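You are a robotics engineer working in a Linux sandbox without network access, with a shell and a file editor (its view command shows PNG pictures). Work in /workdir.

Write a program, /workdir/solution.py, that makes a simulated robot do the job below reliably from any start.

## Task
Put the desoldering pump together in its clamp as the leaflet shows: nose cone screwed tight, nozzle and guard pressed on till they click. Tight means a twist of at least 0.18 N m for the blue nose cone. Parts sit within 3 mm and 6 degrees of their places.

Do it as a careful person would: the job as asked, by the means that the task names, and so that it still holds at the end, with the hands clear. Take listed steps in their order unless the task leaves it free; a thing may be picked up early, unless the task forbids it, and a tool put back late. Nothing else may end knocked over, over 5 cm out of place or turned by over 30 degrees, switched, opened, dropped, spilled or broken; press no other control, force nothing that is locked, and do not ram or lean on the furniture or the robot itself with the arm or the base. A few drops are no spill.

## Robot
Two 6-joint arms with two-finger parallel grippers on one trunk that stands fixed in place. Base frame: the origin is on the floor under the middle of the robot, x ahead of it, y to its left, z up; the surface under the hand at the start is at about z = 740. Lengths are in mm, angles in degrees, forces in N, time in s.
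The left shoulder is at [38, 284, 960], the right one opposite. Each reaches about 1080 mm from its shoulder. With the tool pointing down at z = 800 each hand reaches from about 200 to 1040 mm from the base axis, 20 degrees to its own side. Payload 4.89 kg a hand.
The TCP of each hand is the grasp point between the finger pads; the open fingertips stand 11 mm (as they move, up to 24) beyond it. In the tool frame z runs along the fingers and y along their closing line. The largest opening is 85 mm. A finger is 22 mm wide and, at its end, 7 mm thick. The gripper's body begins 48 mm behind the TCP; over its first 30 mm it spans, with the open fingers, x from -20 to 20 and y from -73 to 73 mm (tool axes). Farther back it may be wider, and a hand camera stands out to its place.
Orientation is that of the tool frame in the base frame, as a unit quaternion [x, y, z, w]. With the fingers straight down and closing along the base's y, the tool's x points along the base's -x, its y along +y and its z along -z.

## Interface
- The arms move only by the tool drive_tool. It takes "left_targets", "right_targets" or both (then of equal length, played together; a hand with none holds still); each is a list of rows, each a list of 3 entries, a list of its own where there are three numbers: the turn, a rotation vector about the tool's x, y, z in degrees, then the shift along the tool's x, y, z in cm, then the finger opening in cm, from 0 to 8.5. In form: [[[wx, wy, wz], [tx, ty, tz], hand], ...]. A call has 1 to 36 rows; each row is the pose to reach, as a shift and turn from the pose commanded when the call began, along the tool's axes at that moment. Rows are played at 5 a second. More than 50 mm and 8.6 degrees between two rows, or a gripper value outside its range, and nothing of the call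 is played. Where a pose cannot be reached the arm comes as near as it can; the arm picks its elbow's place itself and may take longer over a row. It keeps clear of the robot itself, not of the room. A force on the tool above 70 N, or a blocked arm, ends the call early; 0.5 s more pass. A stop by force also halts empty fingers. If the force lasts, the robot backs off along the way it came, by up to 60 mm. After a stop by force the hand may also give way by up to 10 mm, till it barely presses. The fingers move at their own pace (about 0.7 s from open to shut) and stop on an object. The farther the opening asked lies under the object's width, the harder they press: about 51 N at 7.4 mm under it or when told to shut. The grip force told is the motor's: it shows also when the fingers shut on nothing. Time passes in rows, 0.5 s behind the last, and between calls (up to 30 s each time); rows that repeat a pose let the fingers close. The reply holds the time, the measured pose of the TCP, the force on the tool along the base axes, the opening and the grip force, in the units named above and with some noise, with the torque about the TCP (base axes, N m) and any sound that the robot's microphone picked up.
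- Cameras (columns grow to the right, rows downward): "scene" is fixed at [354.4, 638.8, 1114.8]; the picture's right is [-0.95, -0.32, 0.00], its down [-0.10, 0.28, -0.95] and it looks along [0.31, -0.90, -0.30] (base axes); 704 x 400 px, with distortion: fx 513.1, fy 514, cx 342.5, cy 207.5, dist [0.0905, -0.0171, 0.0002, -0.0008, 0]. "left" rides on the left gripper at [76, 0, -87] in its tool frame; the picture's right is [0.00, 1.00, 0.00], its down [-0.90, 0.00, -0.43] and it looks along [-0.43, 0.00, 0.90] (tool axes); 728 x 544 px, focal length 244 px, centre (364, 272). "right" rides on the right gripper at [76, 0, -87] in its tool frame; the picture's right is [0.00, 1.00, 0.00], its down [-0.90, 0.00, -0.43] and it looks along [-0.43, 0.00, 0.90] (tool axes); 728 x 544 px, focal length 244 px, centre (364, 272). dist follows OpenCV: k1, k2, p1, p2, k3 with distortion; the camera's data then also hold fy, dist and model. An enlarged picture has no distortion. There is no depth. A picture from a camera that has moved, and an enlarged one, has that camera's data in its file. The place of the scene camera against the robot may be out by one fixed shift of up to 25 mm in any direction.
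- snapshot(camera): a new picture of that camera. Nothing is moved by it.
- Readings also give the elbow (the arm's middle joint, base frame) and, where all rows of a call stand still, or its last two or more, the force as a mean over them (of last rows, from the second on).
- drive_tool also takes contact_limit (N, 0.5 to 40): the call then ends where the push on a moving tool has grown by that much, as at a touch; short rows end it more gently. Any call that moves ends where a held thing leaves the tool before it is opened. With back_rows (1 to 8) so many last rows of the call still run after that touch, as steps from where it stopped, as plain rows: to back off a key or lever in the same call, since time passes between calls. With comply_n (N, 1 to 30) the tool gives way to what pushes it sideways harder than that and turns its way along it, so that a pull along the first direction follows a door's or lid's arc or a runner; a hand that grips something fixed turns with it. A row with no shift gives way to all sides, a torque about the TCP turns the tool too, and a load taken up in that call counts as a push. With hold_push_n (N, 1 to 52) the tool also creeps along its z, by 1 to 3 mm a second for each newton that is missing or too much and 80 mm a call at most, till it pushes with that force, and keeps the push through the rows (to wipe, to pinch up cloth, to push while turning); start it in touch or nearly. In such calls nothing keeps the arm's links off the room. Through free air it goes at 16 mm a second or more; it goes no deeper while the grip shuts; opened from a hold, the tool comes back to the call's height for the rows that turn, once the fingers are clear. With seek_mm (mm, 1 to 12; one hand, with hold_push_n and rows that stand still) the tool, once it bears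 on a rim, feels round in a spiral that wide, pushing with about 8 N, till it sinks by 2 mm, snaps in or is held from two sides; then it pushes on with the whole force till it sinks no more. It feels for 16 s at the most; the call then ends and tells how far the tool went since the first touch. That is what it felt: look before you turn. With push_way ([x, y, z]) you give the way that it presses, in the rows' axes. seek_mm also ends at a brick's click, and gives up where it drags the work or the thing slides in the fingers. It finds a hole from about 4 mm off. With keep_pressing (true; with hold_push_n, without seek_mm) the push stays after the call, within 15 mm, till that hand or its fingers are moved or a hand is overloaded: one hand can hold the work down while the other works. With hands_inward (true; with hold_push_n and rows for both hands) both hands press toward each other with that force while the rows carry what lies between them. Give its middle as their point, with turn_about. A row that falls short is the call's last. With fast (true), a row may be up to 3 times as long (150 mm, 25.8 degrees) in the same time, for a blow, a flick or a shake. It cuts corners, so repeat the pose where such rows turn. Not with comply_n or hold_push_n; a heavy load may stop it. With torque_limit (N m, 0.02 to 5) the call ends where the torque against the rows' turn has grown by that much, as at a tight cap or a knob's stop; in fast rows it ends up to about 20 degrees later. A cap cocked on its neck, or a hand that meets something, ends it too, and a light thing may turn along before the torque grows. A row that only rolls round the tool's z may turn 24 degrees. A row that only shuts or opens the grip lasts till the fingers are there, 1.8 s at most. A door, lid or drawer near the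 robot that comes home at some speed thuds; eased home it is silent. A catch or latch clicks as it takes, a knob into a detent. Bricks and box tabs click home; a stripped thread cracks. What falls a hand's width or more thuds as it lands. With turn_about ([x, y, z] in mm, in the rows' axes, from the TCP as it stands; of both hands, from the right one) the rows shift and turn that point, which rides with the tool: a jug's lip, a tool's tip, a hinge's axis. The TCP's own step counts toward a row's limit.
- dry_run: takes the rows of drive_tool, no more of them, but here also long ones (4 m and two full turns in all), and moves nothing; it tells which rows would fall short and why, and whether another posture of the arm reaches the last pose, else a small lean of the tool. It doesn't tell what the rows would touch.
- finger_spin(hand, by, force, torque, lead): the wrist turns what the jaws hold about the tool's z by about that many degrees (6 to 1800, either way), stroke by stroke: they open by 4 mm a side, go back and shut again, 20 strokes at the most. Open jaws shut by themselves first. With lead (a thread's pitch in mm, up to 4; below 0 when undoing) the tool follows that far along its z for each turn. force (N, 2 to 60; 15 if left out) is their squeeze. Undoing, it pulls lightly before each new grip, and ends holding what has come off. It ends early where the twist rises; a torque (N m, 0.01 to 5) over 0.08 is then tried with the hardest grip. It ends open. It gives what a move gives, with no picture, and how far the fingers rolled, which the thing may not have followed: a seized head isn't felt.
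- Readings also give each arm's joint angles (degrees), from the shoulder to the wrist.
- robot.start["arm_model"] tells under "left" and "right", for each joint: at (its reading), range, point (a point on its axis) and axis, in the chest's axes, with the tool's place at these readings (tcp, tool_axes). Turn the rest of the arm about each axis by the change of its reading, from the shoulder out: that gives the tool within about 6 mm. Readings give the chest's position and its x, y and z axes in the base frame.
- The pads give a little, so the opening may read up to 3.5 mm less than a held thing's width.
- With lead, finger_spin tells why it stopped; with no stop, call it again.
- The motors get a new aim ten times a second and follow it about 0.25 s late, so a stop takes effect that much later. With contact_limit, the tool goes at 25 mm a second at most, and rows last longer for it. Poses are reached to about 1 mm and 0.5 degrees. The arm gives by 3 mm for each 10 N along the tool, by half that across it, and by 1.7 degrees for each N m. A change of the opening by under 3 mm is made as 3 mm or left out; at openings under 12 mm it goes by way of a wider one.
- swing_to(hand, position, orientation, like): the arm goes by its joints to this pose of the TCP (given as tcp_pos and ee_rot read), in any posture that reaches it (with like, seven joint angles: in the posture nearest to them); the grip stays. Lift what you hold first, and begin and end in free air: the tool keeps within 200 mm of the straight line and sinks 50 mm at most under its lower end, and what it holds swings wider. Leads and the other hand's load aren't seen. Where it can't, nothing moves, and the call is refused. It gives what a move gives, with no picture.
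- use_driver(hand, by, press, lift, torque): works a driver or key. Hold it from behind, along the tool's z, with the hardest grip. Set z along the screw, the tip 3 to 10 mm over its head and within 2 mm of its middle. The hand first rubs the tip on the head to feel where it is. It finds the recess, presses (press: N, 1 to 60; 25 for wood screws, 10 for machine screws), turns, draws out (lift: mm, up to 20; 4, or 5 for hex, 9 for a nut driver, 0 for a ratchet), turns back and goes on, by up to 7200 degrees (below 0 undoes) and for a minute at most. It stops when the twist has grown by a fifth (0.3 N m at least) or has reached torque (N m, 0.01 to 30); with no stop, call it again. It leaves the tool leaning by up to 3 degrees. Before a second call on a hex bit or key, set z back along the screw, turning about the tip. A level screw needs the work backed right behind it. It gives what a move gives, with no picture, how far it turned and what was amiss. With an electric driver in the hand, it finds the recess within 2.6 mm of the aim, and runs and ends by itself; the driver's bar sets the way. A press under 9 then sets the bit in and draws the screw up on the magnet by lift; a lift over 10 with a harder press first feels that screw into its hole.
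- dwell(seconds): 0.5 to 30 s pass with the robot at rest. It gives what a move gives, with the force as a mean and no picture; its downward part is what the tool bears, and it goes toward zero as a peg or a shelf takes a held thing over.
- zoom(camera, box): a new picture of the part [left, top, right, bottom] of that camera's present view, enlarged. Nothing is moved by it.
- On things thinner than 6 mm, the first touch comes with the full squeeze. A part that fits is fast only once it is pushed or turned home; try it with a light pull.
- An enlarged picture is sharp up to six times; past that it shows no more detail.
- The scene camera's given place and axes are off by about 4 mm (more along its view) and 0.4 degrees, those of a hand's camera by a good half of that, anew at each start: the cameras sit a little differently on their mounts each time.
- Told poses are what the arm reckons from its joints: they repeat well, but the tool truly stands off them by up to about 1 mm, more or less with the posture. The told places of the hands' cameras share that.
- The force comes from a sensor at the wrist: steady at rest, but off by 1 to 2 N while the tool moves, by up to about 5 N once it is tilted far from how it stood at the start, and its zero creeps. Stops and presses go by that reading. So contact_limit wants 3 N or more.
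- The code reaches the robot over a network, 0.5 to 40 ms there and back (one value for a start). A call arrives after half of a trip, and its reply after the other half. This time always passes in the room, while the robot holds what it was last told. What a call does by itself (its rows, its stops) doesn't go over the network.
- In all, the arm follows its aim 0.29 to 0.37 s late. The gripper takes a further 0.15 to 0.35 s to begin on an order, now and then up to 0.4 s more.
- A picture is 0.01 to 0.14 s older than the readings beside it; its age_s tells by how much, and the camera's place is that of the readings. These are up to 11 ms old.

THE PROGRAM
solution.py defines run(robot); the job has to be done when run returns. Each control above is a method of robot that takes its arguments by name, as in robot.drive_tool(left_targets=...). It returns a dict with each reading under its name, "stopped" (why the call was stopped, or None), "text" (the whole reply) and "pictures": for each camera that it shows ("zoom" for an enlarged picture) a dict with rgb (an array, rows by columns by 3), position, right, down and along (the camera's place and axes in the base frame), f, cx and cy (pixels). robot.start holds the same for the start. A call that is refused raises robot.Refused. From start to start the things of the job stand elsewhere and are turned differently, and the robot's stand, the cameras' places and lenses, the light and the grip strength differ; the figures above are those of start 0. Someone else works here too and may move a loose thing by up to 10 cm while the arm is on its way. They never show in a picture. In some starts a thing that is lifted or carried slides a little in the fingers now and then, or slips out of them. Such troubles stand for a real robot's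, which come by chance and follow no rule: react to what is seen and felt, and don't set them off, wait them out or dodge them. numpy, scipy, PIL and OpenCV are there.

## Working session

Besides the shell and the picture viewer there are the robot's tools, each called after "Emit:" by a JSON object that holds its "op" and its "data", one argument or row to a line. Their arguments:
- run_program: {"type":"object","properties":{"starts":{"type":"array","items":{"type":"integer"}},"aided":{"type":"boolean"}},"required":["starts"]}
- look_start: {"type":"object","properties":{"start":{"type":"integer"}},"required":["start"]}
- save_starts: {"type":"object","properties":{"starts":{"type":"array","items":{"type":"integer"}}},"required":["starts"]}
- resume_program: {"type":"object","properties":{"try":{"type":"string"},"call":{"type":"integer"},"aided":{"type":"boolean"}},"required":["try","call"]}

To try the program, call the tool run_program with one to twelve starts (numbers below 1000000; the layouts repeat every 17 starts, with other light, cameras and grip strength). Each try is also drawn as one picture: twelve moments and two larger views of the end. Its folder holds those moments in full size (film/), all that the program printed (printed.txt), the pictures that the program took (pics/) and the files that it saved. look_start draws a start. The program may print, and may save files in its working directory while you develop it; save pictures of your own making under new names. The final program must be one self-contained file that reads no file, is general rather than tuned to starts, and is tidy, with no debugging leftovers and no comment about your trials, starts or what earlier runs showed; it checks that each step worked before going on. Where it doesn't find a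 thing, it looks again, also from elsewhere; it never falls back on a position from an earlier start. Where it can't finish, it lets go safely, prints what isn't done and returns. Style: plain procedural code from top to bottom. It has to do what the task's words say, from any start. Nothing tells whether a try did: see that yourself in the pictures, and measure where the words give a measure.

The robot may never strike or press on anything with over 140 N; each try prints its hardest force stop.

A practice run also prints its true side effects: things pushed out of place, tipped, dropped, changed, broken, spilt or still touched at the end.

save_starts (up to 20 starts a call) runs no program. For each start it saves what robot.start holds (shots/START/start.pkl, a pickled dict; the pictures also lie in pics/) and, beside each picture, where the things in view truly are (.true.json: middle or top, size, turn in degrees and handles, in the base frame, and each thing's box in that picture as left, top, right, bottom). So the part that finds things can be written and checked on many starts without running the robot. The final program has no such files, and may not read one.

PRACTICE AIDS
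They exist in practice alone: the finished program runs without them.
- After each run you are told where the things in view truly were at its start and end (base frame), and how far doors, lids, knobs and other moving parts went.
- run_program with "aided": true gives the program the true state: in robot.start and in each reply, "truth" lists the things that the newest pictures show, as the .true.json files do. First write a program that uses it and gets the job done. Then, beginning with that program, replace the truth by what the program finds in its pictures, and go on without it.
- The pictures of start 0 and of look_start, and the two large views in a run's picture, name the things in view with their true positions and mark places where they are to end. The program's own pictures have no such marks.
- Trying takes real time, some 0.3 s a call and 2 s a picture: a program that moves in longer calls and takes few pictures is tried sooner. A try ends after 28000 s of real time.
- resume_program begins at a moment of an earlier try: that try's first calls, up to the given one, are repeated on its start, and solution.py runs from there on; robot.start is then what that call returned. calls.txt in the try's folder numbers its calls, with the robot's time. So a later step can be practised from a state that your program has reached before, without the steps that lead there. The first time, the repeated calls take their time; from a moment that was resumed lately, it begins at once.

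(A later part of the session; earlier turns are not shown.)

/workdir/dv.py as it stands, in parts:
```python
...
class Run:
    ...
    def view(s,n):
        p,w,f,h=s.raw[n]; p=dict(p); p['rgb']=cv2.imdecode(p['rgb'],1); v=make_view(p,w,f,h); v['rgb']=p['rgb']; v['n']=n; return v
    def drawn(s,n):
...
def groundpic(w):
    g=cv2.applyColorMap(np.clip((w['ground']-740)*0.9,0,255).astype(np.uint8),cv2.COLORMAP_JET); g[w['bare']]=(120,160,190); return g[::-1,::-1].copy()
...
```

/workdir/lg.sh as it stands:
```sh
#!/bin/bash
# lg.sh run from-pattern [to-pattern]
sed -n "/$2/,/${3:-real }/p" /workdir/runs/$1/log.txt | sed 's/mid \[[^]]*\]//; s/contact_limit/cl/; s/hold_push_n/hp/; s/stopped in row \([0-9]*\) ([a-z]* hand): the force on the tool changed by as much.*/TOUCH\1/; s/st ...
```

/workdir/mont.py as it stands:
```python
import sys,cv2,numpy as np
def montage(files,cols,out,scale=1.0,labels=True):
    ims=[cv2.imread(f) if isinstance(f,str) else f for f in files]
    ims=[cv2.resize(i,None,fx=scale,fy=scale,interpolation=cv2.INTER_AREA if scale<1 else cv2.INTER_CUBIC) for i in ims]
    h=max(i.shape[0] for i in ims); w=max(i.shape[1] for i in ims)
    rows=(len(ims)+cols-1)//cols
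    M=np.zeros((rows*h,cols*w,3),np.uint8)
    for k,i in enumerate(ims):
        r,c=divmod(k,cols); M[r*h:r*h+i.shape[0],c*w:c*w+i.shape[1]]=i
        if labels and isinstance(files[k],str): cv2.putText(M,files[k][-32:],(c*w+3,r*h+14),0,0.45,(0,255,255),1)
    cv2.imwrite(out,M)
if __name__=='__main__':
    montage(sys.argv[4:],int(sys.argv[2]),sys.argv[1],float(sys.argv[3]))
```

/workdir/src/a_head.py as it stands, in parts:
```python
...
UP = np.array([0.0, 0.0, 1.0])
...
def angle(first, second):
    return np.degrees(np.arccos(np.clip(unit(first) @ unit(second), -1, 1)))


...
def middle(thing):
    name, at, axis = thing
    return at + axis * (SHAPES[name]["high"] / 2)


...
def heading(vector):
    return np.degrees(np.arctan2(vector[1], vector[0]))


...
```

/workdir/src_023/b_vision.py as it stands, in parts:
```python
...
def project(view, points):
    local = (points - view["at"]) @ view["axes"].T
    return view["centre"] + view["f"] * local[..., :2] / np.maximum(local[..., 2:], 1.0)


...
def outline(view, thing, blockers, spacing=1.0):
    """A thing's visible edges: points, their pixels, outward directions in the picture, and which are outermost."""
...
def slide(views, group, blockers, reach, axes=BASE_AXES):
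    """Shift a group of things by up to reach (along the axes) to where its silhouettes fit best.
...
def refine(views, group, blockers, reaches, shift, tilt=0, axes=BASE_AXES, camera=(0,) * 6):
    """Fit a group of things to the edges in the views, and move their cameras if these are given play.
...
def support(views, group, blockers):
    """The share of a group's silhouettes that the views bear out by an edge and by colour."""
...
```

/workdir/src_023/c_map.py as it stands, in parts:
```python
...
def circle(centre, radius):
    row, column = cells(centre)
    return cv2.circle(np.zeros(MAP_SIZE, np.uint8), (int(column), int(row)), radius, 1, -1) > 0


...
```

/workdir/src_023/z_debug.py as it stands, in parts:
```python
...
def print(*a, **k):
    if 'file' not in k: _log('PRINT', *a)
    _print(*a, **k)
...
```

View /workdir/v/m.png

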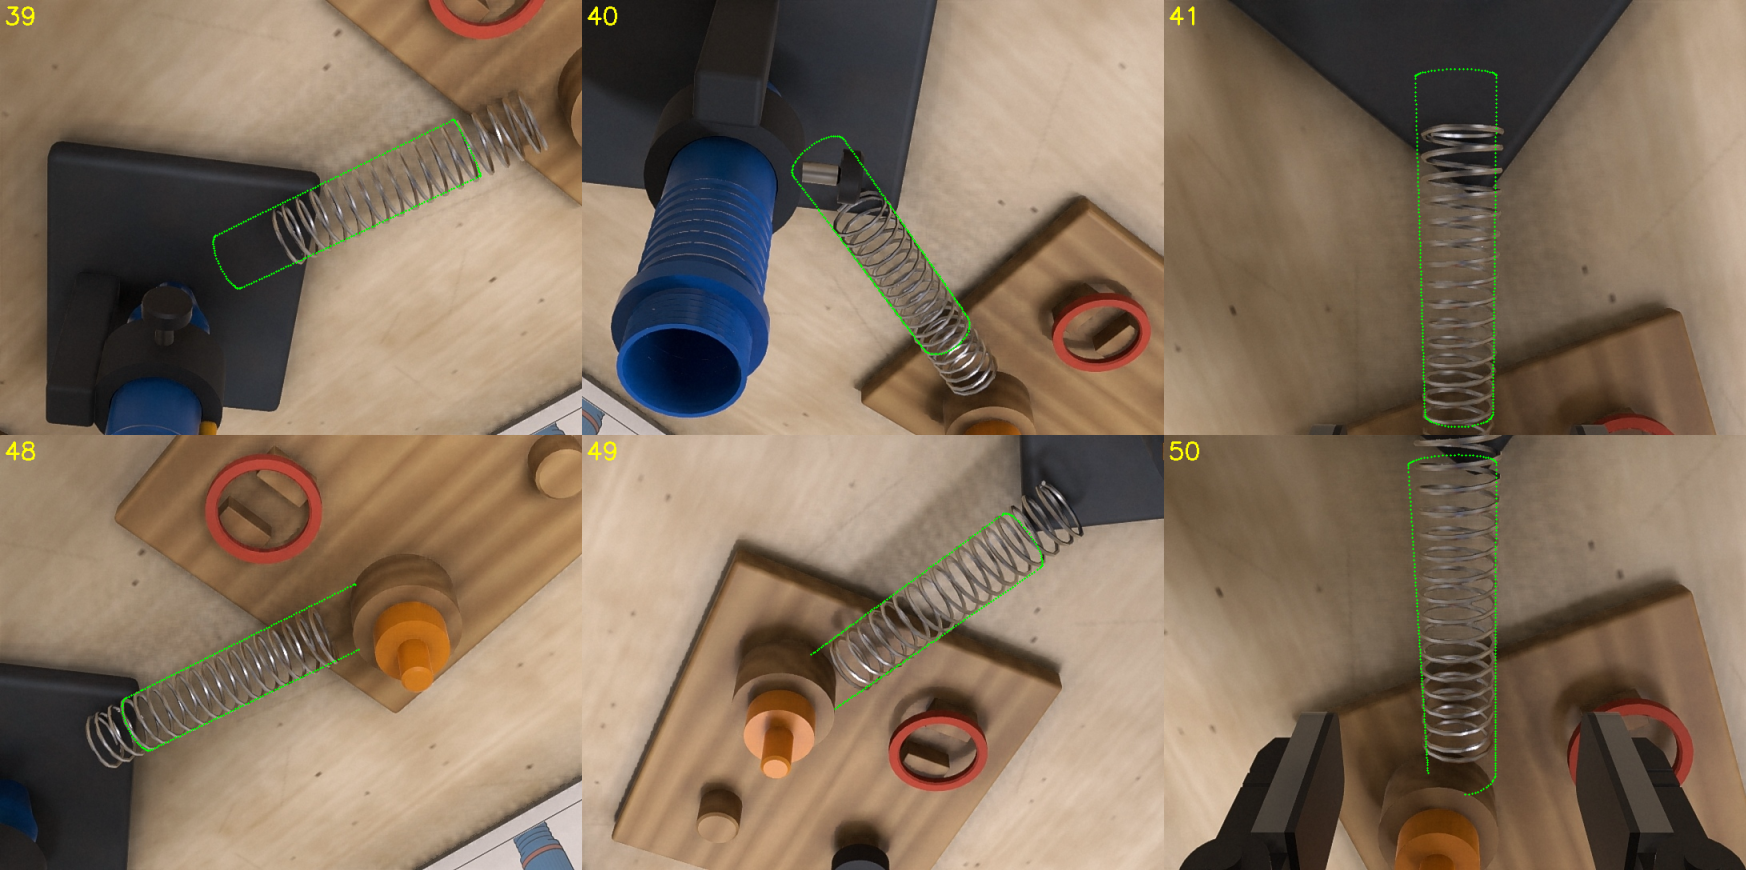

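```bash
cd /workdir && echo == 73; W=170 ./lg.sh 024_start73 "DROPPED spring" | grep -v "survey\|inspect spring \[1\]" | head -60; echo == 70;  W=170 ./lg.sh 024_start70 "DROPPED nozzle" | grep -v "survey" | head -32
```

```text
== 73
 166.0 DROPPED spring from [668.3 206.1 848. ]
 167.6 drive l 3 [668.2, 205.8, 952.2] off [-0.3 -0.1 -0. ] F [-0.2, 0.6, 0.0] Tz -0.02 op 18.9 0.1 {} 
 167.6 PRINT spring: injected drop
 169.2 drive l 3 [668.2, 205.8, 952.2] off [-0.2 -0.1 -0. ] F [-0.3, 0.7, 0.3] Tz -0.01 op 28.8 0.1 {} 
 173.1 drive l 3 [667.9, 223.7, 1060.5] off [0.3 0.2 0.5] F [-0.5, 0.3, -0.1] Tz -0.02 op 85.3 0.0 {} 
 187.3 fit [39, 40] <spring [664.6 288.2 750. ] tilt 0.0 hd 0> sup 0.00 moved [0. 0. 0.]
 187.3 inspect spring [13]
 199.7 fit [41, 42] <spring [616.6 114.5 766.9] tilt 95.1 hd 92> sup 0.45 moved 
 199.7 pick_up spring
 199.7 plan_grasp grasp(left cost 1.4 fit False at [615.1 162.6 784.6] lean 5 pitch -90 hold [20.2 0. 46.5] open 36)
 209.6 fit [43] <spring [616.7 104.8 771.4] tilt 98.5 hd 91> sup 0.61 moved [ 0.1 -9.7 2.8]
 209.6 plan_grasp grasp(left cost 0.8 fit False at [615.9 153.8 787.2] lean 9 pitch -90 hold [20.2 0. 46.5] open 36)
 215.8 drive l 13 [615.8, 153.8, 787.2] off [-0.1 0. 0. ] F [-0.2, 0.5, 1.3] Tz 0.01 op 35.3 0.0 {'cl': 6} 
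 218.5 drive l 3 [615.6, 154.2, 789.2] off [-0.3 0.4 2. ] F [-0.9, 0.6, 3.5] Tz -0.01 op 19.5 15.5 {} stopped in row 3 (left hand): the held thing left the tool; the comm
 219.3 drive l 6 [615.4, 154.2, 791.7] off [-0.2 0. -4.5] F [-0.7, 0.0, 0.6] Tz -0.02 op 18.5 0.4 {'cl': 7} stopped in row 3 (left hand): the held thing left the tool; th
 220.5 drive l 3 [615.6, 154.1, 789.7] off [ 0. -0.1 0.5] F [-0.4, 0.0, 2.9] Tz -0.02 op 19.1 1.9 {} 
 222.2 drive l 3 [615.4, 154.2, 788.9] off [-0.2 0. -0.5] F [-0.3, 0.3, 0.8] Tz -0.01 op 35.7 0.0 {} 
 223.9 PRINT spring: the fingers did not get hold of the spring
 241.3 fit [46, 47] <spring [664.6 288.2 750. ] tilt 0.0 hd 0> sup 0.00 moved [0. 0. 0.]
 241.3 inspect spring [13]
 252.1 fit [48, 49] <spring [612.5 89.7 776.9] tilt 97.2 hd 90> sup 0.57 moved 
 252.1 pick_up spring
 252.1 plan_grasp grasp(left cost 4.9 fit True at [613.1 185.8 782.3] lean 17 pitch 80 hold [-17.3 0. 94.6] open 36)
 256.6 fit [50] <spring [617.2 99.3 769.4] tilt 98.6 hd 91> sup 0.54 moved [ 4.8 9.6 -7.5]
 256.6 plan_grasp grasp(left cost 1.5 fit False at [616.1 143.1 782.5] lean 6 pitch -105 hold [19.5 0. 41.3] open 36)
 263.9 fit [51] <spring [616.6 97.9 764.7] tilt 98.8 hd 90> sup 0.58 moved [-0.6 -1.4 -4.6]
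 263.9 plan_grasp grasp(left cost 0.7 fit False at [616.8 141.7 777.7] lean 6 pitch -105 hold [19.5 0. 41.3] open 36)
 270.1 drive l 13 [617.0, 140.9, 777.4] off [ 0.2 -0.8 -0.3] F [0.3, 0.4, 0.6] Tz 0.02 op 35.7 0.1 {'cl': 6} 
 271.9 drive l 3 [617.0, 140.9, 777.4] off [ 0.1 -0.5 -0.2] F [0.3, 0.0, 0.7] Tz 0.0 op 21.6 23.0 {} 
 273.7 drive l 6 [616.8, 140.9, 784.5] off [-0.1 -0.4 -0. ] F [0.3, -0.1, -0.8] Tz -0.01 op 21.6 22.8 {'cl': 7} 
 275.5 lay_down left
 286.6 drive l 7 [532.1, 125.8, 777.6] off [0.2 0.4 0.2] F [-0.9, -1.2, 0.9] Tz 0.05 op 21.6 22.9 {'cl': 5} 
 289.4 drive l 11 [532.0, 124.8, 768.1] off [ 0.1 -0.6 1.7] F [-0.6, -1.5, 4.7] Tz 0.06 op 21.6 23.1 {'cl': 4} 
 291.0 drive l 3 [532.1, 125.1, 767.0] off [ 0.1 0.3 -1.1] F [-0.7, -0.3, 3.6] Tz 0.03 op 33.6 0.1 {} 
 312.1 fit [54, 55] <spring [664.6 288.2 750. ] tilt 0.0 hd 0> sup 0.00 moved [0. 0. 0.]
 312.1 inspect spring [13]
 324.0 fit [56, 57] <spring [578.5 99.7 750. ] tilt 91.5 hd 147> sup 0.64 moved 
 324.0 pick_up spring
 324.0 plan_grasp grasp(left cost 4.3 fit True at [498.5 151.1 767.6] lean 12 pitch 80 hold [-17.3 0. 94.6] open 36)
 328.3 fit [58] <spring [576.3 97.8 759.9] tilt 100.2 hd 147> sup 0.50 moved [-2.2 -1.9 7. ]
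 328.3 plan_grasp grasp(left cost 3.0 fit True at [575.1 98.6 777.2] lean 0 pitch 80 hold [-17.3 0. 94.6] open 36)
 334.7 fit [59] <spring [579.8 99.7 749.2] tilt 92.3 hd 146> sup 0.48 moved [ 3.5 2. -10.7]
 334.7 plan_grasp grasp(left cost 4.4 fit True at [501.1 153.4 767.6] lean 12 pitch 80 hold [-17.3 0. 94.6] open 36)
 340.9 fit [60] <spring [575.7 98. 762.6] tilt 102.8 hd 146> sup 0.49 moved [-4.1 -1.8 8.4]
 340.9 plan_grasp grasp(left cost 3.2 fit True at [573.9 99.2 779.8] lean 3 pitch 80 hold [-17.3 0. 94.6] open 36)
 340.9 PRINT spring: no steady plan for taking the spring
 349.1 pick_up spring
 349.1 plan_grasp grasp(left cost 3.2 fit True at [573.9 99.2 779.8] lean 3 pitch 80 hold [-17.3 0. 94.6] open 36)
 355.9 fit [63] <spring [580.3 99.7 750.7] tilt 93.5 hd 146> sup 0.42 moved [ 4.6 1.8 -11.9]
 355.9 plan_grasp grasp(left cost 4.4 fit True at [500.8 152.7 767.5] lean 13 pitch 80 hold [-17.3 0. 94.6] open 36)
 362.4 fit [64] <spring [575.5 98.1 764.6] tilt 104.2 hd 147> sup 0.48 moved [-4.8 -1.6 8.6]
 362.4 plan_grasp grasp(left cost 3.1 fit True at [576. 97.8 780.7] lean 6 pitch 70 hold [-15.4 0. 97.5] open 36)
 368.9 fit [65] <spring [575.9 99.9 765. ] tilt 107.9 hd 148> sup 0.39 moved [0.4 1.8 0.4]
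 368.9 plan_grasp grasp(left cost 2.1 fit True at [575.5 100.1 781.1] lean 2 pitch 70 hold [-15.4 0. 97.5] open 36)
 374.0 drive l 13 [575.4, 99.8, 780.9] off [-0.1 -0.3 -0.2] F [-0.1, 0.2, 0.9] Tz 0.0 op 35.3 0.0 {'cl': 6} 
 375.6 drive l 3 [575.4, 99.8, 780.9] off [-0.1 -0.2 -0.1] F [-0.2, 0.0, 0.9] Tz -0.01 op 18.5 0.0 {} 
 377.2 drive l 3 [575.4, 99.8, 780.9] off [-0.1 -0.2 -0.1] F [-0.1, 0.2, 0.8] Tz 0.0 op 35.3 0.0 {} 
 379.0 PRINT spring: the fingers did not get hold of the spring
 395.8 fit [68, 69] <spring [664.6 288.2 750. ] tilt 0.0 hd 0> sup 0.00 moved [0. 0. 0.]
 395.8 inspect spring [13]
== 70
 924.1 DROPPED nozzle from [747.5 -60.2 918. ]
 925.8 drive r 3 [764.8, -71.4, 940.6] off [ 0.1 -0.1 -0.3] F [1.3, 0.2, -0.2] Tz -0.01 op 4.1 0.1 {} 
 925.8 PRINT nozzle: injected drop
 927.4 drive r 3 [764.8, -71.4, 940.6] off [ 0.1 -0. -0.2] F [1.5, 0.4, 0.0] Tz 0.0 op 13.9 0.1 {} 
 934.5 inspect nozzle [20]
 947.2 fit [120, 121] <nozzle [667.3 -38.9 762.3] tilt 96.7 hd 71> sup 0.44 moved 
 947.2 pick_up nozzle
 947.2 plan_grasp grasp(right cost 4.0 fit True at [674.7 -17.6 780.2] lean 7 pitch 90 hold [-20.4 0. 20.3] open 26)
 954.8 fit [122] <nozzle [673. -36.9 760.9] tilt 97.0 hd 73> sup 0.44 moved [ 5.8 2. -1.4]
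 954.8 plan_grasp grasp(right cost 3.2 fit True at [679.7 -15.4 778.7] lean 7 pitch 90 hold [-20.4 0. 20.3] open 26)
 959.8 drive r 13 [679.4, -15.5, 778.5] off [-0.3 -0.1 -0.2] F [1.3, 0.8, 0.5] Tz -0.01 op 25.9 0.1 {'cl': 6} 
 961.4 drive r 3 [679.4, -15.5, 778.6] off [-0.2 -0.1 -0. ] F [1.5, 0.5, 0.8] Tz -0.02 op 4.3 0.1 {} 
 963.2 drive r 3 [679.4, -15.5, 778.5] off [-0.2 -0.1 -0.1] F [1.5, 0.6, 0.4] Tz -0.02 op 26.4 0.0 {} 
 965.1 PRINT nozzle: the fingers did not get hold of the nozzle
 971.1 inspect nozzle [20]
 983.7 fit [125, 126] <nozzle [667. -38.3 762.6] tilt 99.2 hd 69> sup 0.45 moved 
 983.7 pick_up nozzle
 983.7 plan_grasp grasp(right cost 4.1 fit True at [675.2 -16.5 779.5] lean 9 pitch 90 hold [-20.4 0. 20.3] open 26)
 991.5 fit [127] <nozzle [673.1 -36.2 764.2] tilt 99.3 hd 71> sup 0.34 moved [6.1 2.1 1.6]
 991.5 plan_grasp grasp(right cost 3.3 fit True at [680.5 -14.1 781. ] lean 9 pitch 90 hold [-20.4 0. 20.3] open 26)
 993.0 drive r 3 [682.4, -8.6, 815.1] off [ 0.1 0.2 -0.5] F [1.7, 0.2, -0.5] Tz -0.02 op 25.9 0.1 {} 
 996.2 drive r 13 [680.5, -13.8, 780.4] off [ 0. 0.3 -0.6] F [1.6, 0.2, 0.7] Tz -0.03 op 25.9 0.1 {'cl': 6} 
 998.1 drive r 3 [680.5, -13.9, 780.4] off [ 0. 0.1 -0.5] F [2.0, 0.3, 0.2] Tz -0.03 op 4.1 0.1 {} 
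 999.7 drive r 3 [680.5, -13.9, 781.5] off [0. 0.1 0.8] F [1.9, -0.3, 0.4] Tz -0.03 op 25.9 0.0 {} 
1001.5 PRINT nozzle: the fingers did not get hold of the nozzle
1007.6 inspect nozzle [20]
1020.5 fit [130, 131] <nozzle [666.2 -38.7 764.5] tilt 99.9 hd 69> sup 0.42 moved 
1020.5 pick_up nozzle
1020.5 plan_grasp grasp(right cost 4.1 fit True at [674.5 -16.7 781.1] lean 10 pitch 90 hold [-20.4 0. 20.3] open 26)
1028.3 fit [132] <nozzle [672.4 -37.3 766. ] tilt 99.3 hd 72> sup 0.39 moved [6.2 1.4 1.5]
1028.3 plan_grasp grasp(right cost 3.3 fit True at [679.5 -15.1 782.9] lean 9 pitch 90 hold [-20.4 0. 20.3] open 26)
1029.8 drive r 3 [680.9, -10.0, 816.8] off [-0.3 -0.3 -0.6] F [2.1, 0.1, 0.5] Tz -0.05 op 26.4 0.1 {} 
```

```bash
cd /workdir && python3 dv.py 024_start70 3 0.8 118 119 g 120 121 122
```

```text
(no output)
```

View /workdir/v/m.png

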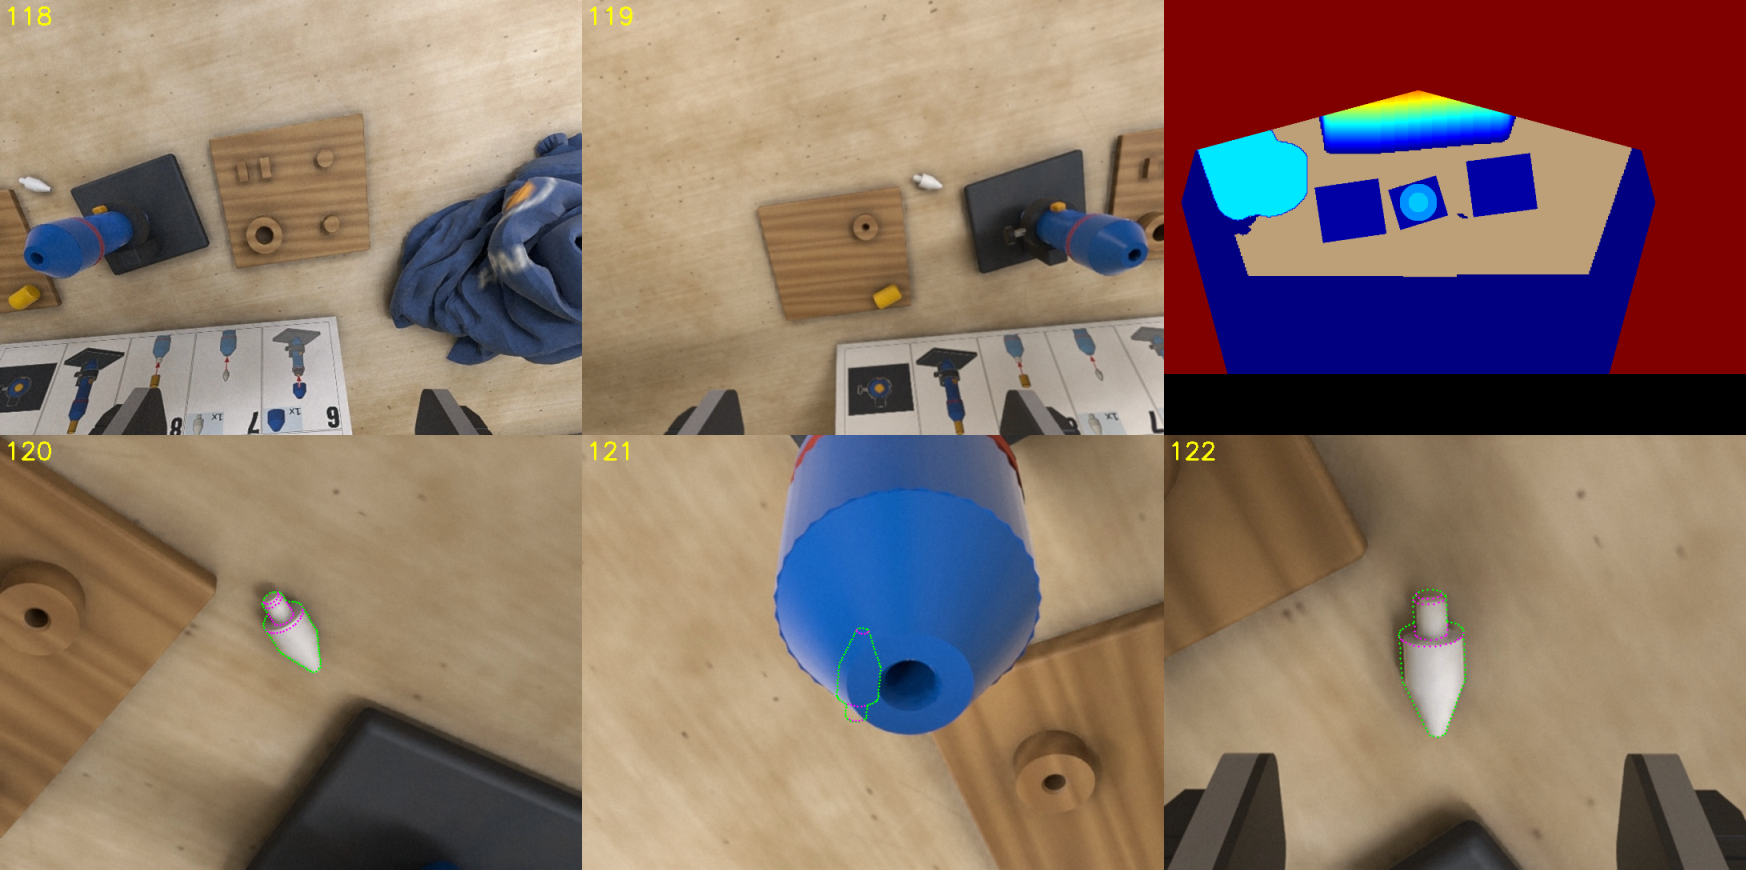

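```bash
cd /workdir && echo == 75; grep -n -B6 -A4 "over 70\|above 70\|blocked\|too high" runs/024_start75/log.txt | cut -c1-260 | head -50;  W=170 ./lg.sh 024_start75 "DROPPED nozzle" | grep -v "survey" | head -22; echo == 76;  W=170 ./lg.sh 024_start76 "DROPPED seal" | grep -v "survey" | head -16
```

```text
== 75
1045.8 DROPPED nozzle from [ 487.2 -147.4 948.3]
1047.6 drive r 3 [504.3, -136.5, 968.5] off [ 0. 0.2 -0.2] F [0.5, -0.5, -0.2] Tz -0.01 op 4.2 0.0 {} 
1047.6 PRINT nozzle: injected drop
1049.2 drive r 3 [504.3, -136.5, 968.5] off [ 0. 0.1 -0.1] F [0.5, -0.5, 0.0] Tz 0.0 op 14.1 0.0 {} 
1055.9 inspect nozzle [20]
1068.7 fit [140, 141] <nozzle [685.8 80.7 765.1] tilt 85.7 hd 156> sup 0.09 moved 
1068.7 inspect nozzle [20]
1081.7 fit [142, 143] <nozzle [582.4 58.2 745.8] tilt 89.0 hd 22> sup 0.07 moved 
1081.7 inspect nozzle [20]
1096.2 fit [144, 145] <nozzle [655.6 -53.1 747.1] tilt 88.8 hd -98> sup 0.08 moved 
1103.6 inspect nozzle [20]
1109.7 PRINT nozzle: the right hand fell short of its goal
1117.2 inspect nozzle [20]
1130.0 fit [150, 151] <nozzle [586.4 53.9 744.4] tilt 89.9 hd 39> sup 0.06 moved 
1130.0 inspect nozzle [20]
1143.1 fit [152, 153] <nozzle [684.9 81.8 766.8] tilt 88.1 hd 159> sup 0.09 moved 
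1143.1 inspect nozzle [20]
1157.6 fit [154, 155] <nozzle [656.3 -52.9 750.1] tilt 91.1 hd -100> sup 0.09 moved 
1165.0 inspect nozzle [20]
1170.9 PRINT nozzle: the right hand fell short of its goal
1178.4 inspect nozzle [20]
1191.2 fit [160, 161] <nozzle [685.3 83.2 765.8] tilt 87.2 hd 163> sup 0.07 moved 
== 76
 599.9 DROPPED seal from [696.4 31.7 891. ]
 601.6 drive l 3 [696.7, 31.5, 912.2] off [-0.1 0.3 0.2] F [0.1, 0.7, -0.2] Tz -0.01 op 19.7 0.0 {} 
 601.6 PRINT seal: injected drop
 603.3 drive l 3 [696.7, 31.5, 912.2] off [-0.1 0.2 0.2] F [0.2, 0.9, -0.3] Tz 0.0 op 29.6 0.0 {} 
 610.4 inspect seal [13]
 618.6 fit [95, 96] <seal [ 715.7 -279.7 751.9] tilt 90.7 hd 103> sup 0.32 moved 
 618.6 inspect seal [13]
 625.7 fit [97, 98] <seal [ 685.3 -142.9 758. ] tilt 93.7 hd -1> sup 0.32 moved 
 631.5 inspect seal [13]
 642.2 fit [101, 102] <seal [311.9 87.4 762.6] tilt 90.3 hd 29> sup 0.14 moved 
 642.2 inspect seal [13]
 654.8 fit [103, 104] <seal [ 711.7 -280.1 750.7] tilt 2.5 hd 151> sup 0.30 moved 
 661.1 inspect seal [13]
 672.6 fit [107, 108] <seal [ 722.1 -291.7 750. ] tilt 89.1 hd 80> sup 0.51 moved 
 681.2 inspect seal [13]
 692.0 fit [111, 112] <seal [717.3 -47.5 750.2] tilt 87.7 hd -7> sup 0.30 moved 
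```

```bash
cd /workdir && grep -h -o "stopped in row.*" runs/024_*/log.txt | sed 's/row [0-9]*//' | cut -c1-110 | sort | uniq -c; grep -n "stopped in row" runs/024_start75/log.txt | grep -v "changed by\|torque grew" | cut -c1-300
```

```text
      9 stopped in  (left hand): the force on the tool changed by as much as was asked; the  
     20 stopped in  (left hand): the force on the tool changed by as much as was asked; the c 
      1 stopped in  (left hand): the force on the tool passed its limit at 73 N (the readings 
      1 stopped in  (left hand): the force on the tool passed its limit at 79 N (the readings 
      4 stopped in  (left hand): the held thing left the tool; the commanded pose is now the  
      1 stopped in  (left hand): the held thing left the tool; the commanded pose is now the  HEARD thud, thud
      1 stopped in  (left hand): the torque grew by the amount asked; the commanded pose is  
      8 stopped in  (right hand): the force on the tool changed by as much as was asked; the 
     18 stopped in  (right hand): the force on the tool changed by as much as was asked; the  
      3 stopped in  (right hand): the torque grew by the amount asked; the commanded pose is 
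      3 stopped in  (right hand): the torque grew by the amount asked; the commanded pose is  
172: 505.3   drive l 9 [610.6, -5.9, 912.0] off [ 0.  -0.3 -4.4] F [-1.0, 0.1, 3.7] Tz 0.02 op 9.9 19.5 {'hold_push_n': 16} stopped in row 6 (left hand): the force on the tool passed its limit at 73 N (the readings 
173: 505.8   drive l 3 [610.1, -5.4, 911.7] off [-0.5  0.5 -0.3] F [0.4, -0.6, 0.9] Tz 0.02 op 9.5 0.1 {} stopped in row 1 (left hand): the force on the tool passed its limit at 79 N (the readings 
```

```bash
cd /workdir && sed -n 140,182p runs/024_start75/log.txt | sed 's/mid \[[^]]*\]//; s/  */ /g' | cut -c1-210; grep -n "50[0-9]\.[0-9]" runs/024_start75/calls.txt | cut -c1-400; W=170 ./lg.sh 024_start76 "DROPPED seal" | grep -v "survey" | sed -n 16,24p; python3 dv.py 024_start76 3 0.8 93 94 g 99 100 107
```

```text
 437.6 drive l 3 [648.6, 148.6, 843.7] off [0.5 0. 0.4] F [0.5, -0.4, 0.2] Tz 0.02 op 24.3 0.0 {} 
 440.8 drive l 13 [648.2, 148.5, 808.1] off [ 0.1 -0.1 -0.2] F [0.8, -0.7, 0.0] Tz 0.02 op 24.3 0.1 {'contact_limit': 6} 
 442.7 drive l 3 [648.1, 148.4, 808.2] off [-0. -0.1 -0. ] F [0.5, -0.7, 0.4] Tz 0.02 op 9.5 19.2 {} 
 444.5 drive l 6 [648.0, 148.7, 814.6] off [-0.1 0.2 -0.6] F [0.7, -0.5, -0.8] Tz 0.02 op 9.5 19.7 {'contact_limit': 7} 
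 446.4 = grasp(left cost 0.7 fit True at [648.1 148.6 808.3] lean 0 pitch 0 hold [ 0. 0. 56.3] open 24)
 446.4 set_on left piston
 449.1 drive l 3 [647.9, 149.0, 886.9] off [-0. 0.4 0.3] F [0.8, -0.5, -0.3] Tz 0.02 op 17.9 0.1 {} 
 449.1 DROPPED piston from [647.6 148.9 830.7]
 450.7 drive l 3 [647.9, 149.0, 886.9] off [-0. 0.2 0.2] F [0.9, -0.6, -0.6] Tz 0.03 op 6.1 0.0 {} 
 450.7 PRINT piston: injected drop
 452.4 drive l 3 [647.9, 149.0, 886.9] off [-0. 0.2 0.1] F [0.8, -0.7, -0.3] Tz 0.01 op 16.0 0.1 {} 
 458.8 spot_barrel (0.63, [608. -4. 887.])
 458.8 survey rim [609.7 -5.2 887. ] boards [(0, array([620.5, 187. ]), 262), (1, array([ 622., -199.]), 265)] known ['seal', 'gasket', 'nose cone', 'nozzle', 'guard']
 458.8 inspect piston [20]
 469.7 fit [79, 80] <piston [649.1 149.3 751.4] tilt 0.5 hd 130> sup 0.75 moved 
 469.7 = True
 469.7 pick_up piston
 469.7 plan_grasp grasp(left cost 1.5 fit True at [649. 149.4 808.3] lean 0 pitch 0 hold [ 0. 0. 56.3] open 24)
 475.7 fit [81] <piston [648.7 149.5 752. ] tilt 0.0 hd -176> sup 0.87 moved [-0.3 0.1 0. ]
 475.7 plan_grasp grasp(left cost 0.7 fit True at [648.7 149.5 808.3] lean 0 pitch 0 hold [ 0. 0. 56.3] open 24)
 478.2 drive l 3 [649.5, 149.3, 843.5] off [ 0.8 -0.2 0.2] F [0.8, -0.5, -0.1] Tz 0.04 op 24.3 0.1 {} 
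 481.5 drive l 13 [648.9, 149.7, 808.0] off [ 0.2 0.2 -0.3] F [0.3, -0.8, 0.8] Tz 0.02 op 24.3 0.1 {'contact_limit': 6} 
 483.1 drive l 3 [648.9, 149.7, 808.0] off [ 0.1 0.2 -0.2] F [0.0, -0.5, 0.9] Tz 0.02 op 9.9 18.6 {} 
 485.0 drive l 6 [648.8, 149.6, 814.7] off [-0. 0. -0.4] F [-0.3, -1.0, -0.1] Tz 0.01 op 9.9 18.7 {'contact_limit': 7} 
 486.8 = grasp(left cost 0.7 fit True at [648.7 149.5 808.3] lean 0 pitch 0 hold [ 0. 0. 56.3] open 24)
 486.8 set_on left piston
 493.6 watch [82, 83] rim [609.3 -5.4 887. ] moved [-0.4 -0.1 0. ] sup 0.80
 493.6 fit [82, 83] <piston [608.8 -5.3 906.4] tilt 0.4 hd 55> sup 0.63 moved [-1.1 -0.1 0.6]
 493.6 fit [82, 83] <piston [609. -5.2 906.3] tilt 0.6 hd 89> sup 0.60 moved [-0.9 0.1 0.5]
 499.0 drive l 12 [610.3, -5.7, 934.6] off [ 0.1 -0.2 0.1] F [0.4, -0.9, 0.0] Tz 0.04 op 9.9 19.0 {'contact_limit': 4} 
 501.2 drive l 10 [610.3, -5.6, 922.5] off [ 0.1 -0.1 9. ] F [0.9, -0.3, -0.1] Tz 0.04 op 9.9 18.8 {'contact_limit': 4} stopped in row 8 (left hand): the force on the tool changed by as much as was asked; the c
 503.7 drive l 9 [610.6, -5.6, 916.4] off [ 0.3 0. -6.1] F [-0.4, 0.1, 7.0] Tz 0.05 op 9.9 19.3 {'hold_push_n': 9} 
 505.3 drive l 9 [610.6, -5.9, 912.0] off [ 0. -0.3 -4.4] F [-1.0, 0.1, 3.7] Tz 0.02 op 9.9 19.5 {'hold_push_n': 16} stopped in row 6 (left hand): the force on the tool passed its limit at 73 N (the readings 
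 505.8 drive l 3 [610.1, -5.4, 911.7] off [-0.5 0.5 -0.3] F [0.4, -0.6, 0.9] Tz 0.02 op 9.5 0.1 {} stopped in row 1 (left hand): the force on the tool passed its limit at 79 N (the readings 
 507.9 look_at_seat left piston
 507.9 watch [85, 86] rim [610.1 -5.5 887. ] moved [ 0.8 -0.1 0. ] sup 0.81
 507.9 fit [85, 86] <piston [610.3 -5.2 855.2] tilt 0.5 hd 132> sup 0.69 moved [ 0.1 0.3 -0.8]
 507.9 = <piston [610.3 -5.2 855.2] tilt 0.5 hd 132>
 507.9 STEP fit_part seal after call 235
 514.7 spot_barrel (0.51, [608. -4. 887.])
 514.7 survey rim [610.1 -5.5 887. ] boards [(0, array([620.5, 187. ]), 262), (1, array([ 622., -199.]), 265)] known ['seal', 'gasket', 'nose cone', 'nozzle', 'guard']
 514.7 pick_up seal
 514.7 plan_grasp grasp(left cost 0.9 fit True at [596.3 226.5 779.2] lean 0 pitch 0 hold [ 0. 0. 21.2] open 38)
228:228 501.2 s drive_tool
229:229 501.2 s zoom
230:230 503.7 s drive_tool
231:231 505.3 s drive_tool
232:232 505.8 s drive_tool
233:233 507.9 s drive_tool
234:234 508.1 s zoom
235:235 508.1 s zoom
 692.0 fit [111, 112] <seal [717.3 -47.5 750.2] tilt 87.7 hd -7> sup 0.30 moved 
 699.6 inspect seal [13]
 704.1 PRINT seal: the right hand fell short of its goal
 711.9 inspect seal [13]
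 720.1 fit [117, 118] <seal [ 717.5 -283.8 750. ] tilt 0.0 hd 0> sup 0.00 moved 
 720.1 inspect seal [13]
 727.0 fit [119, 120] <seal [ 687.1 -149.4 755.5] tilt 84.9 hd 75> sup 0.27 moved 
 733.4 inspect seal [13]
 744.1 fit [123, 124] <seal [312.4 89.2 761.5] tilt 90.4 hd 29> sup 0.14 moved 
```

View /workdir/v/m.png

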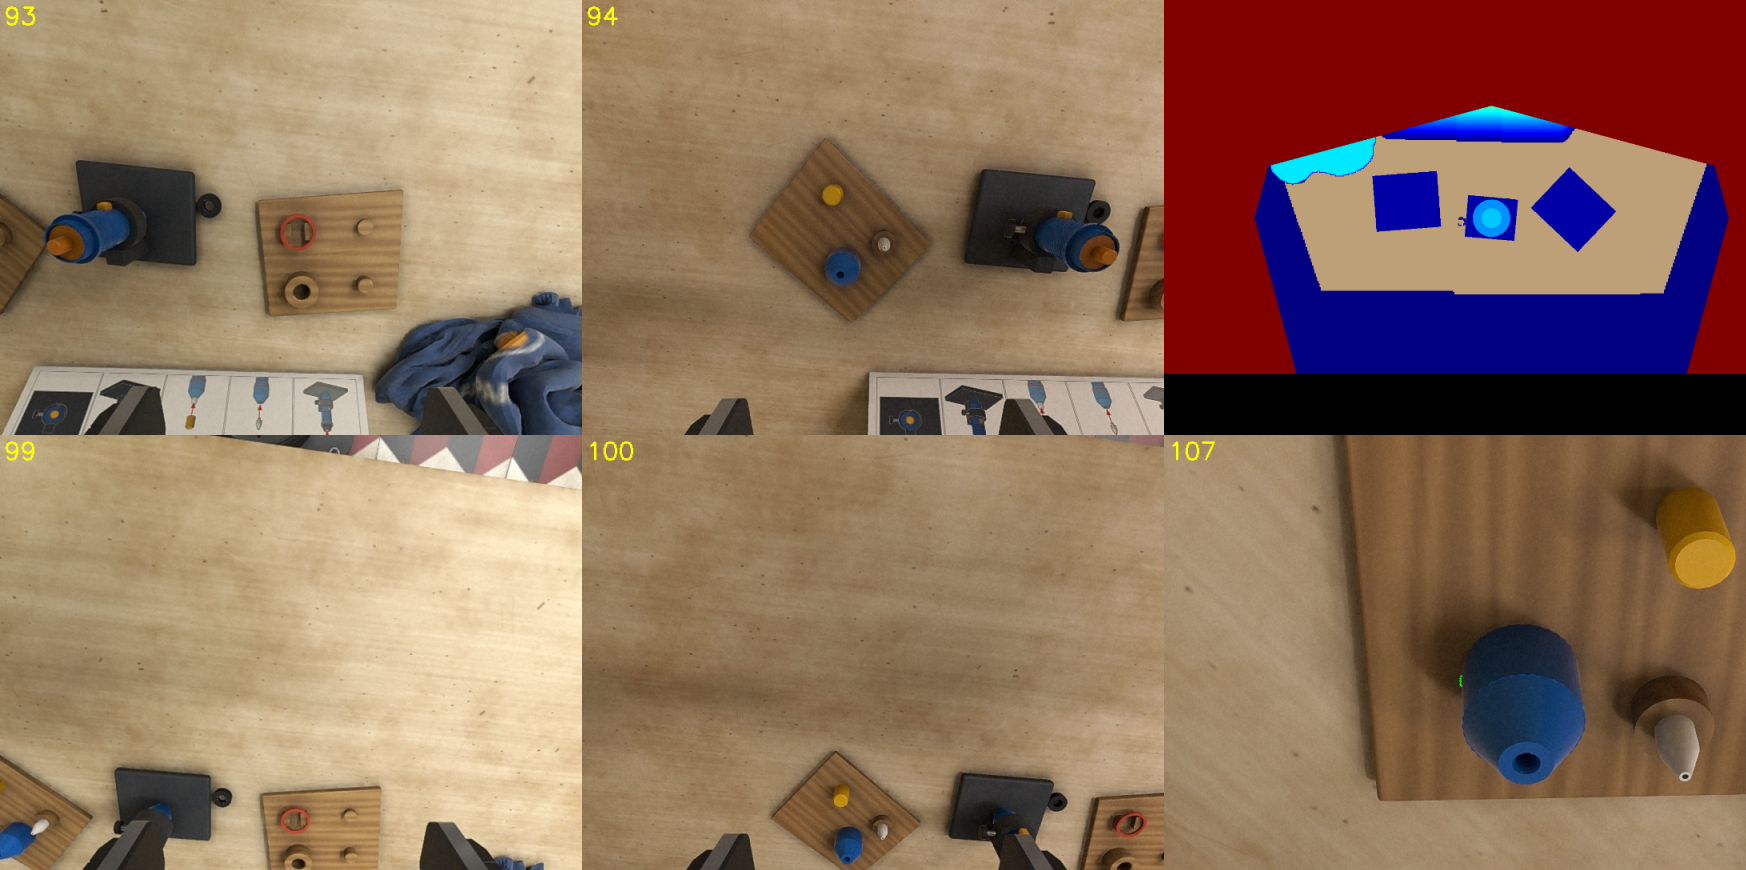

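```bash
cd /workdir && W=150 ./lg.sh 024_start74 "DROPPED nose" | grep -v "survey" | sed -n 1,14p; echo; W=190 ./lg.sh 024_start81 "DROPPED nose" | grep -v "survey" | sed -n 5,30p; python3 - <<'E'
from dv import *
a=Run('024_start74'); b=Run('024_start81')
import re
n=int(re.search(r'DROPPED nose.*?fit \[(\d+)',open('runs/024_start74/log.txt').read(),re.S).group(1)) if re.search(r'DROPPED nose.*?fit \[(\d+)',open('runs/024_start74/log.txt').read(),re.S) else len(a.raw)-10
m=int(re.search(r'DROPPED nose.*?fit \[(\d+)',open('runs/024_start81/log.txt').read(),re.S).group(1))
montage([a.drawn(n-2),a.drawn(n-1),cv2.resize(groundpic(a.world),(728,468)),b.drawn(m),b.drawn(m+1),b.drawn(m+2)],3,'v/m.png',0.7)
E
```

```text
 685.3 DROPPED nose cone from [838.8 -67.4 877.2]
 686.7 drive r 3 [838.7, -67.6, 907.1] off [ 0.2 -0.4 0.3] F [-0.5, -0.2, -0.3] Tz -0.01 op 32.9 0.0 {} 
 686.7 PRINT nose cone: injected drop
 688.2 drive r 3 [838.7, -67.6, 907.1] off [ 0.1 -0.3 0.2] F [-0.4, -0.3, -0.3] Tz -0.01 op 42.8 0.1 {} 
 695.3 inspect nose cone [20]
 707.2 fit [107, 108] <nose cone [856.3 56.4 760.1] tilt 99.7 hd -113> sup 0.36 moved 
 714.2 inspect nose cone [20]
 724.0 fit [111, 112] <nose cone [855.7 54.8 759.8] tilt 91.8 hd -115> sup 0.25 moved 
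 724.0 inspect nose cone [20]
 735.1 fit [113, 114] <nose cone [854.6 55. 761.9] tilt 80.4 hd -117> sup 0.27 moved 
 759.1 PRINT nose cone: the nose cone is not to be found
 765.0 inspect nose cone [20]
 776.8 fit [125, 126] <nose cone [856.5 56.4 760.2] tilt 99.7 hd -113> sup 0.37 moved 
 783.6 inspect nose cone [20]

1005.2 inspect nose cone [20]
1017.4 fit [157, 158] <nose cone [990.7 -96.4 764.4] tilt 105.8 hd -161> sup 0.47 moved 
1017.4 pick_up nose cone
1017.4 plan_grasp grasp(right cost 4.9 fit False at [ 963.4 -100.2 777.2] lean 22 pitch -90 hold [20.4 0. 22.5] open 51)
1023.4 fit [159] <nose cone [990.1 -98.5 765.1] tilt 108.4 hd -165> sup 0.56 moved [-0.6 -2.1 0.7]
1023.4 plan_grasp grasp(right cost 2.8 fit False at [ 962.6 -100.9 775.5] lean 24 pitch -90 hold [19.1 0. 22.5] open 51)
1028.8 drive r 13 [962.3, -100.8, 775.3] off [-0.3 0.1 -0.2] F [-1.6, -0.1, -0.2] Tz 0.06 op 51.2 0.0 {'cl': 6} 
1030.7 drive r 3 [962.3, -100.8, 775.3] off [-0.2 0.1 -0.1] F [-1.7, -0.1, -0.3] Tz 0.06 op 37.2 17.4 {} 
1032.6 drive r 6 [962.4, -100.9, 782.6] off [-0. -0. 0.2] F [-1.1, 0.0, -1.0] Tz 0.03 op 37.2 17.2 {'cl': 7} 
1034.5 lay_down right
1043.4 drive r 7 [759.8, -104.5, 785.1] off [-0. 0.6 -0.2] F [-0.1, -0.4, 0.5] Tz 0.0 op 37.2 16.9 {'cl': 5} 
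1046.0 drive r 11 [759.8, -105.1, 778.2] off [-0. 0. 3.9] F [-0.1, -0.3, 1.3] Tz -0.01 op 37.2 17.3 {'cl': 4} TOUCH10
1047.8 drive r 3 [759.8, -105.1, 778.2] off [0. 0. 0.] F [0.0, -0.6, 0.6] Tz 0.0 op 49.2 0.1 {} 
1058.6 inspect nose cone [20]
1072.1 fit [162, 163] <nose cone [ 769.8 -107.5 739.9] tilt 8.8 hd -116> sup 0.41 moved 
1072.1 pick_up nose cone
1072.1 plan_grasp grasp(right cost 1.5 fit True at [ 767.8 -111.6 772. ] lean 9 pitch 0 hold [ 0. 0. 29.5] open 51)
1080.7 fit [164] <nose cone [ 767.4 -107.8 743.3] tilt 15.1 hd -92> sup 0.48 moved [-2.3 -0.3 0.5]
1080.7 plan_grasp grasp(right cost 1.7 fit True at [ 767.3 -110.7 775.5] lean 1 pitch 16 hold [-5.3 0. 30.3] open 51)
1087.1 fit [165] <nose cone [ 768.9 -101.9 744.7] tilt 13.6 hd -103> sup 0.41 moved [ 1.4 5.9 -0.1]
1087.1 plan_grasp grasp(right cost 1.1 fit True at [ 767.2 -106.3 773.4] lean 6 pitch 8 hold [-2.4 0. 29.3] open 51)
1093.1 drive r 13 [767.2, -106.3, 773.6] off [-0. -0. 0.2] F [0.0, -0.5, 0.7] Tz 0.02 op 51.2 0.0 {'cl': 6} 
1095.0 drive r 3 [767.1, -106.3, 775.9] off [-0.1 -0. 2.5] F [-1.4, -1.4, 4.5] Tz 0.0 op 46.8 36.2 {} 
1097.2 drive r 3 [767.2, -106.3, 776.0] off [0.1 0. 0.1] F [0.1, -0.5, 0.2] Tz 0.01 op 50.8 0.2 {} 
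1099.1 PRINT nose cone: the fingers did not get hold of the nose cone
1106.0 inspect nose cone [20]
```

View /workdir/v/m.png

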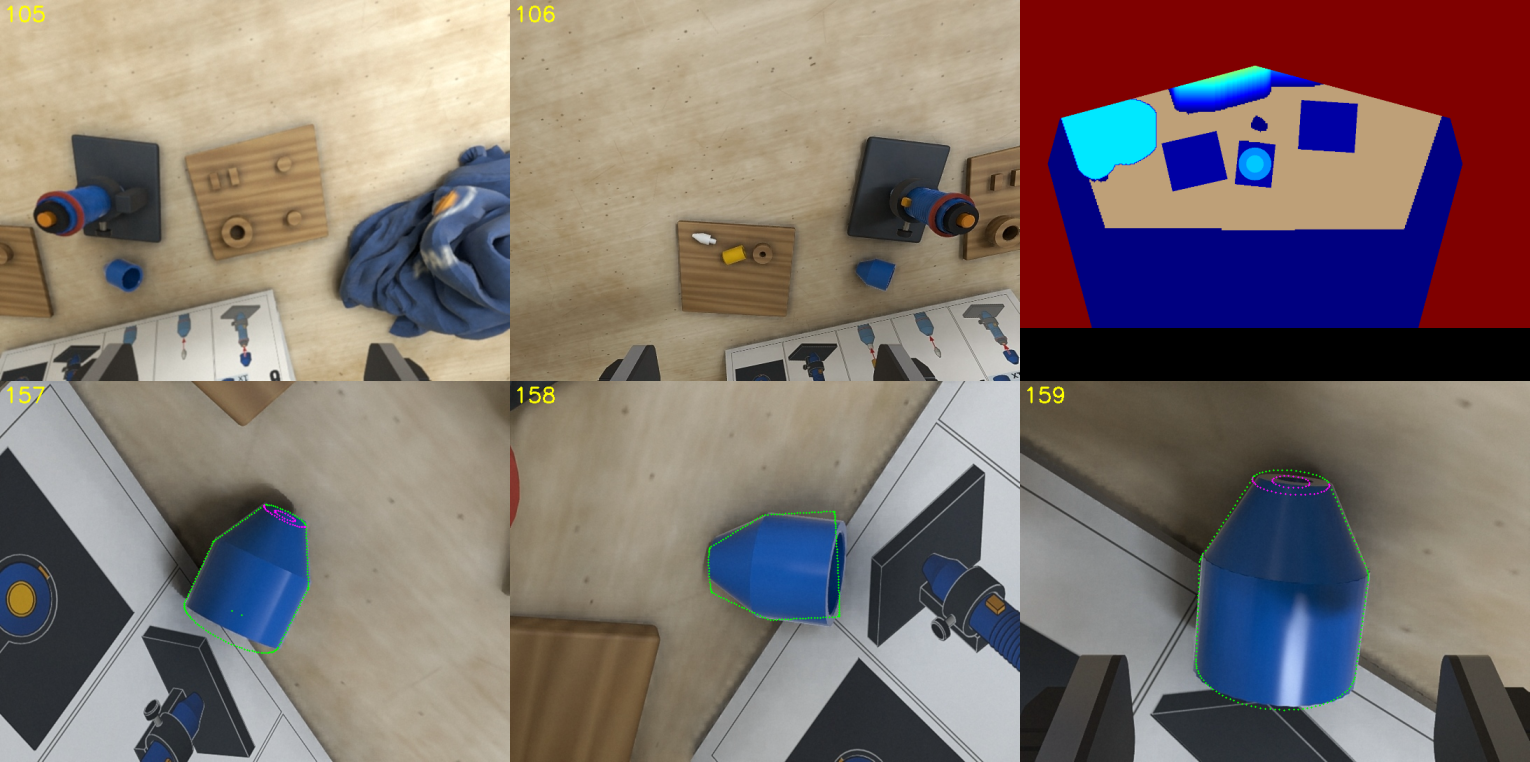

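```bash
cd /workdir && cat > t18.py <<'E'
from dv import *
def draw(v,th,b=()):
    im=v['rgb'][:,:,::-1].copy(); _,px,_,o=outline(v,th,b)
    for q,kk in zip(px,o): cv2.circle(im,(int(round(q[0])),int(round(q[1]))),1,(0,255,0) if kk else (255,0,255),-1)
    return im
def crop(im,c,h=170):
    c=np.clip(np.round(c).astype(int),h,[728-h,544-h]); return im[c[1]-h:c[1]+h,c[0]-h:c[0]+h].copy()
def getfit(r,n):
    return next(f for f in r.fits if f[0][0][0]==n and len(f[1]))
if __name__=='__main__':
  ims=[]
  for run,n in (('024_start74',107),('024_start81',162)):
    r=Run(run); vs,g,b,reach,t,th,sup=getfit(r,n); views=[r.view(k) for k,_,_ in vs]
    tries=sorted((slide(views,[x],b,reach) for x in g),key=lambda e:-e[0])
    for s,gr in tries[:5]:
        f=refine(views,gr,b,(2,1.5,1,.7,.5,.4,.3),5,15)[0]
        print(round(s,2),middle(gr[0]),round(heading(gr[0][2])),gr[0][2][2],'->',middle(f[0]),round(heading(f[0][2])),round(angle(f[0][2],UP)),round(support(views,f,b),2))
    for v in views: ims+= [crop(draw(v,tries[0][1][0],b),project(v,middle(th))),crop(draw(v,th,b),project(v,middle(th)))]
  montage(ims,4,'v/m.png',1.1)
E
python3 t18.py
```

```text
0.49 [849.79  42.05 762.  ] 0 1.0 -> [848.37  41.15 762.02] 162 9 0.32
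0.45 [851.24  32.42 756.4 ] -100 0.0 -> [849.37  34.69 757.89] -101 106 0.34
0.44 [847.24  37.42 757.4 ] -120 0.0 -> [847.98  36.28 756.38] -113 100 0.35
0.43 [851.24  44.42 759.4 ] 40 0.0 -> [851.36  43.69 759.59] 36 95 0.29
0.43 [851.24  44.42 759.4 ] 100 0.0 -> [850.49  44.64 758.34] 103 81 0.28
0.52 [ 768.23 -110.93  761.  ] 0 1.0 -> [ 768.43 -110.57  761.54] -108 9 0.38
0.45 [ 771.08 -106.25  764.4 ] 40 0.0 -> [ 770.2  -106.05  765.43] 43 99 0.3
0.43 [ 766.08 -112.25  759.4 ] -160 0.0 -> [ 765.69 -112.26  759.43] -159 97 0.34
0.42 [ 754.08 -121.25  766.4 ] -140 0.0 -> [ 754.52 -119.78  765.06] -146 78 0.26
0.42 [ 774.08 -121.25  758.4 ] -60 0.0 -> [ 773.64 -120.08  759.77] -58 93 0.29
```

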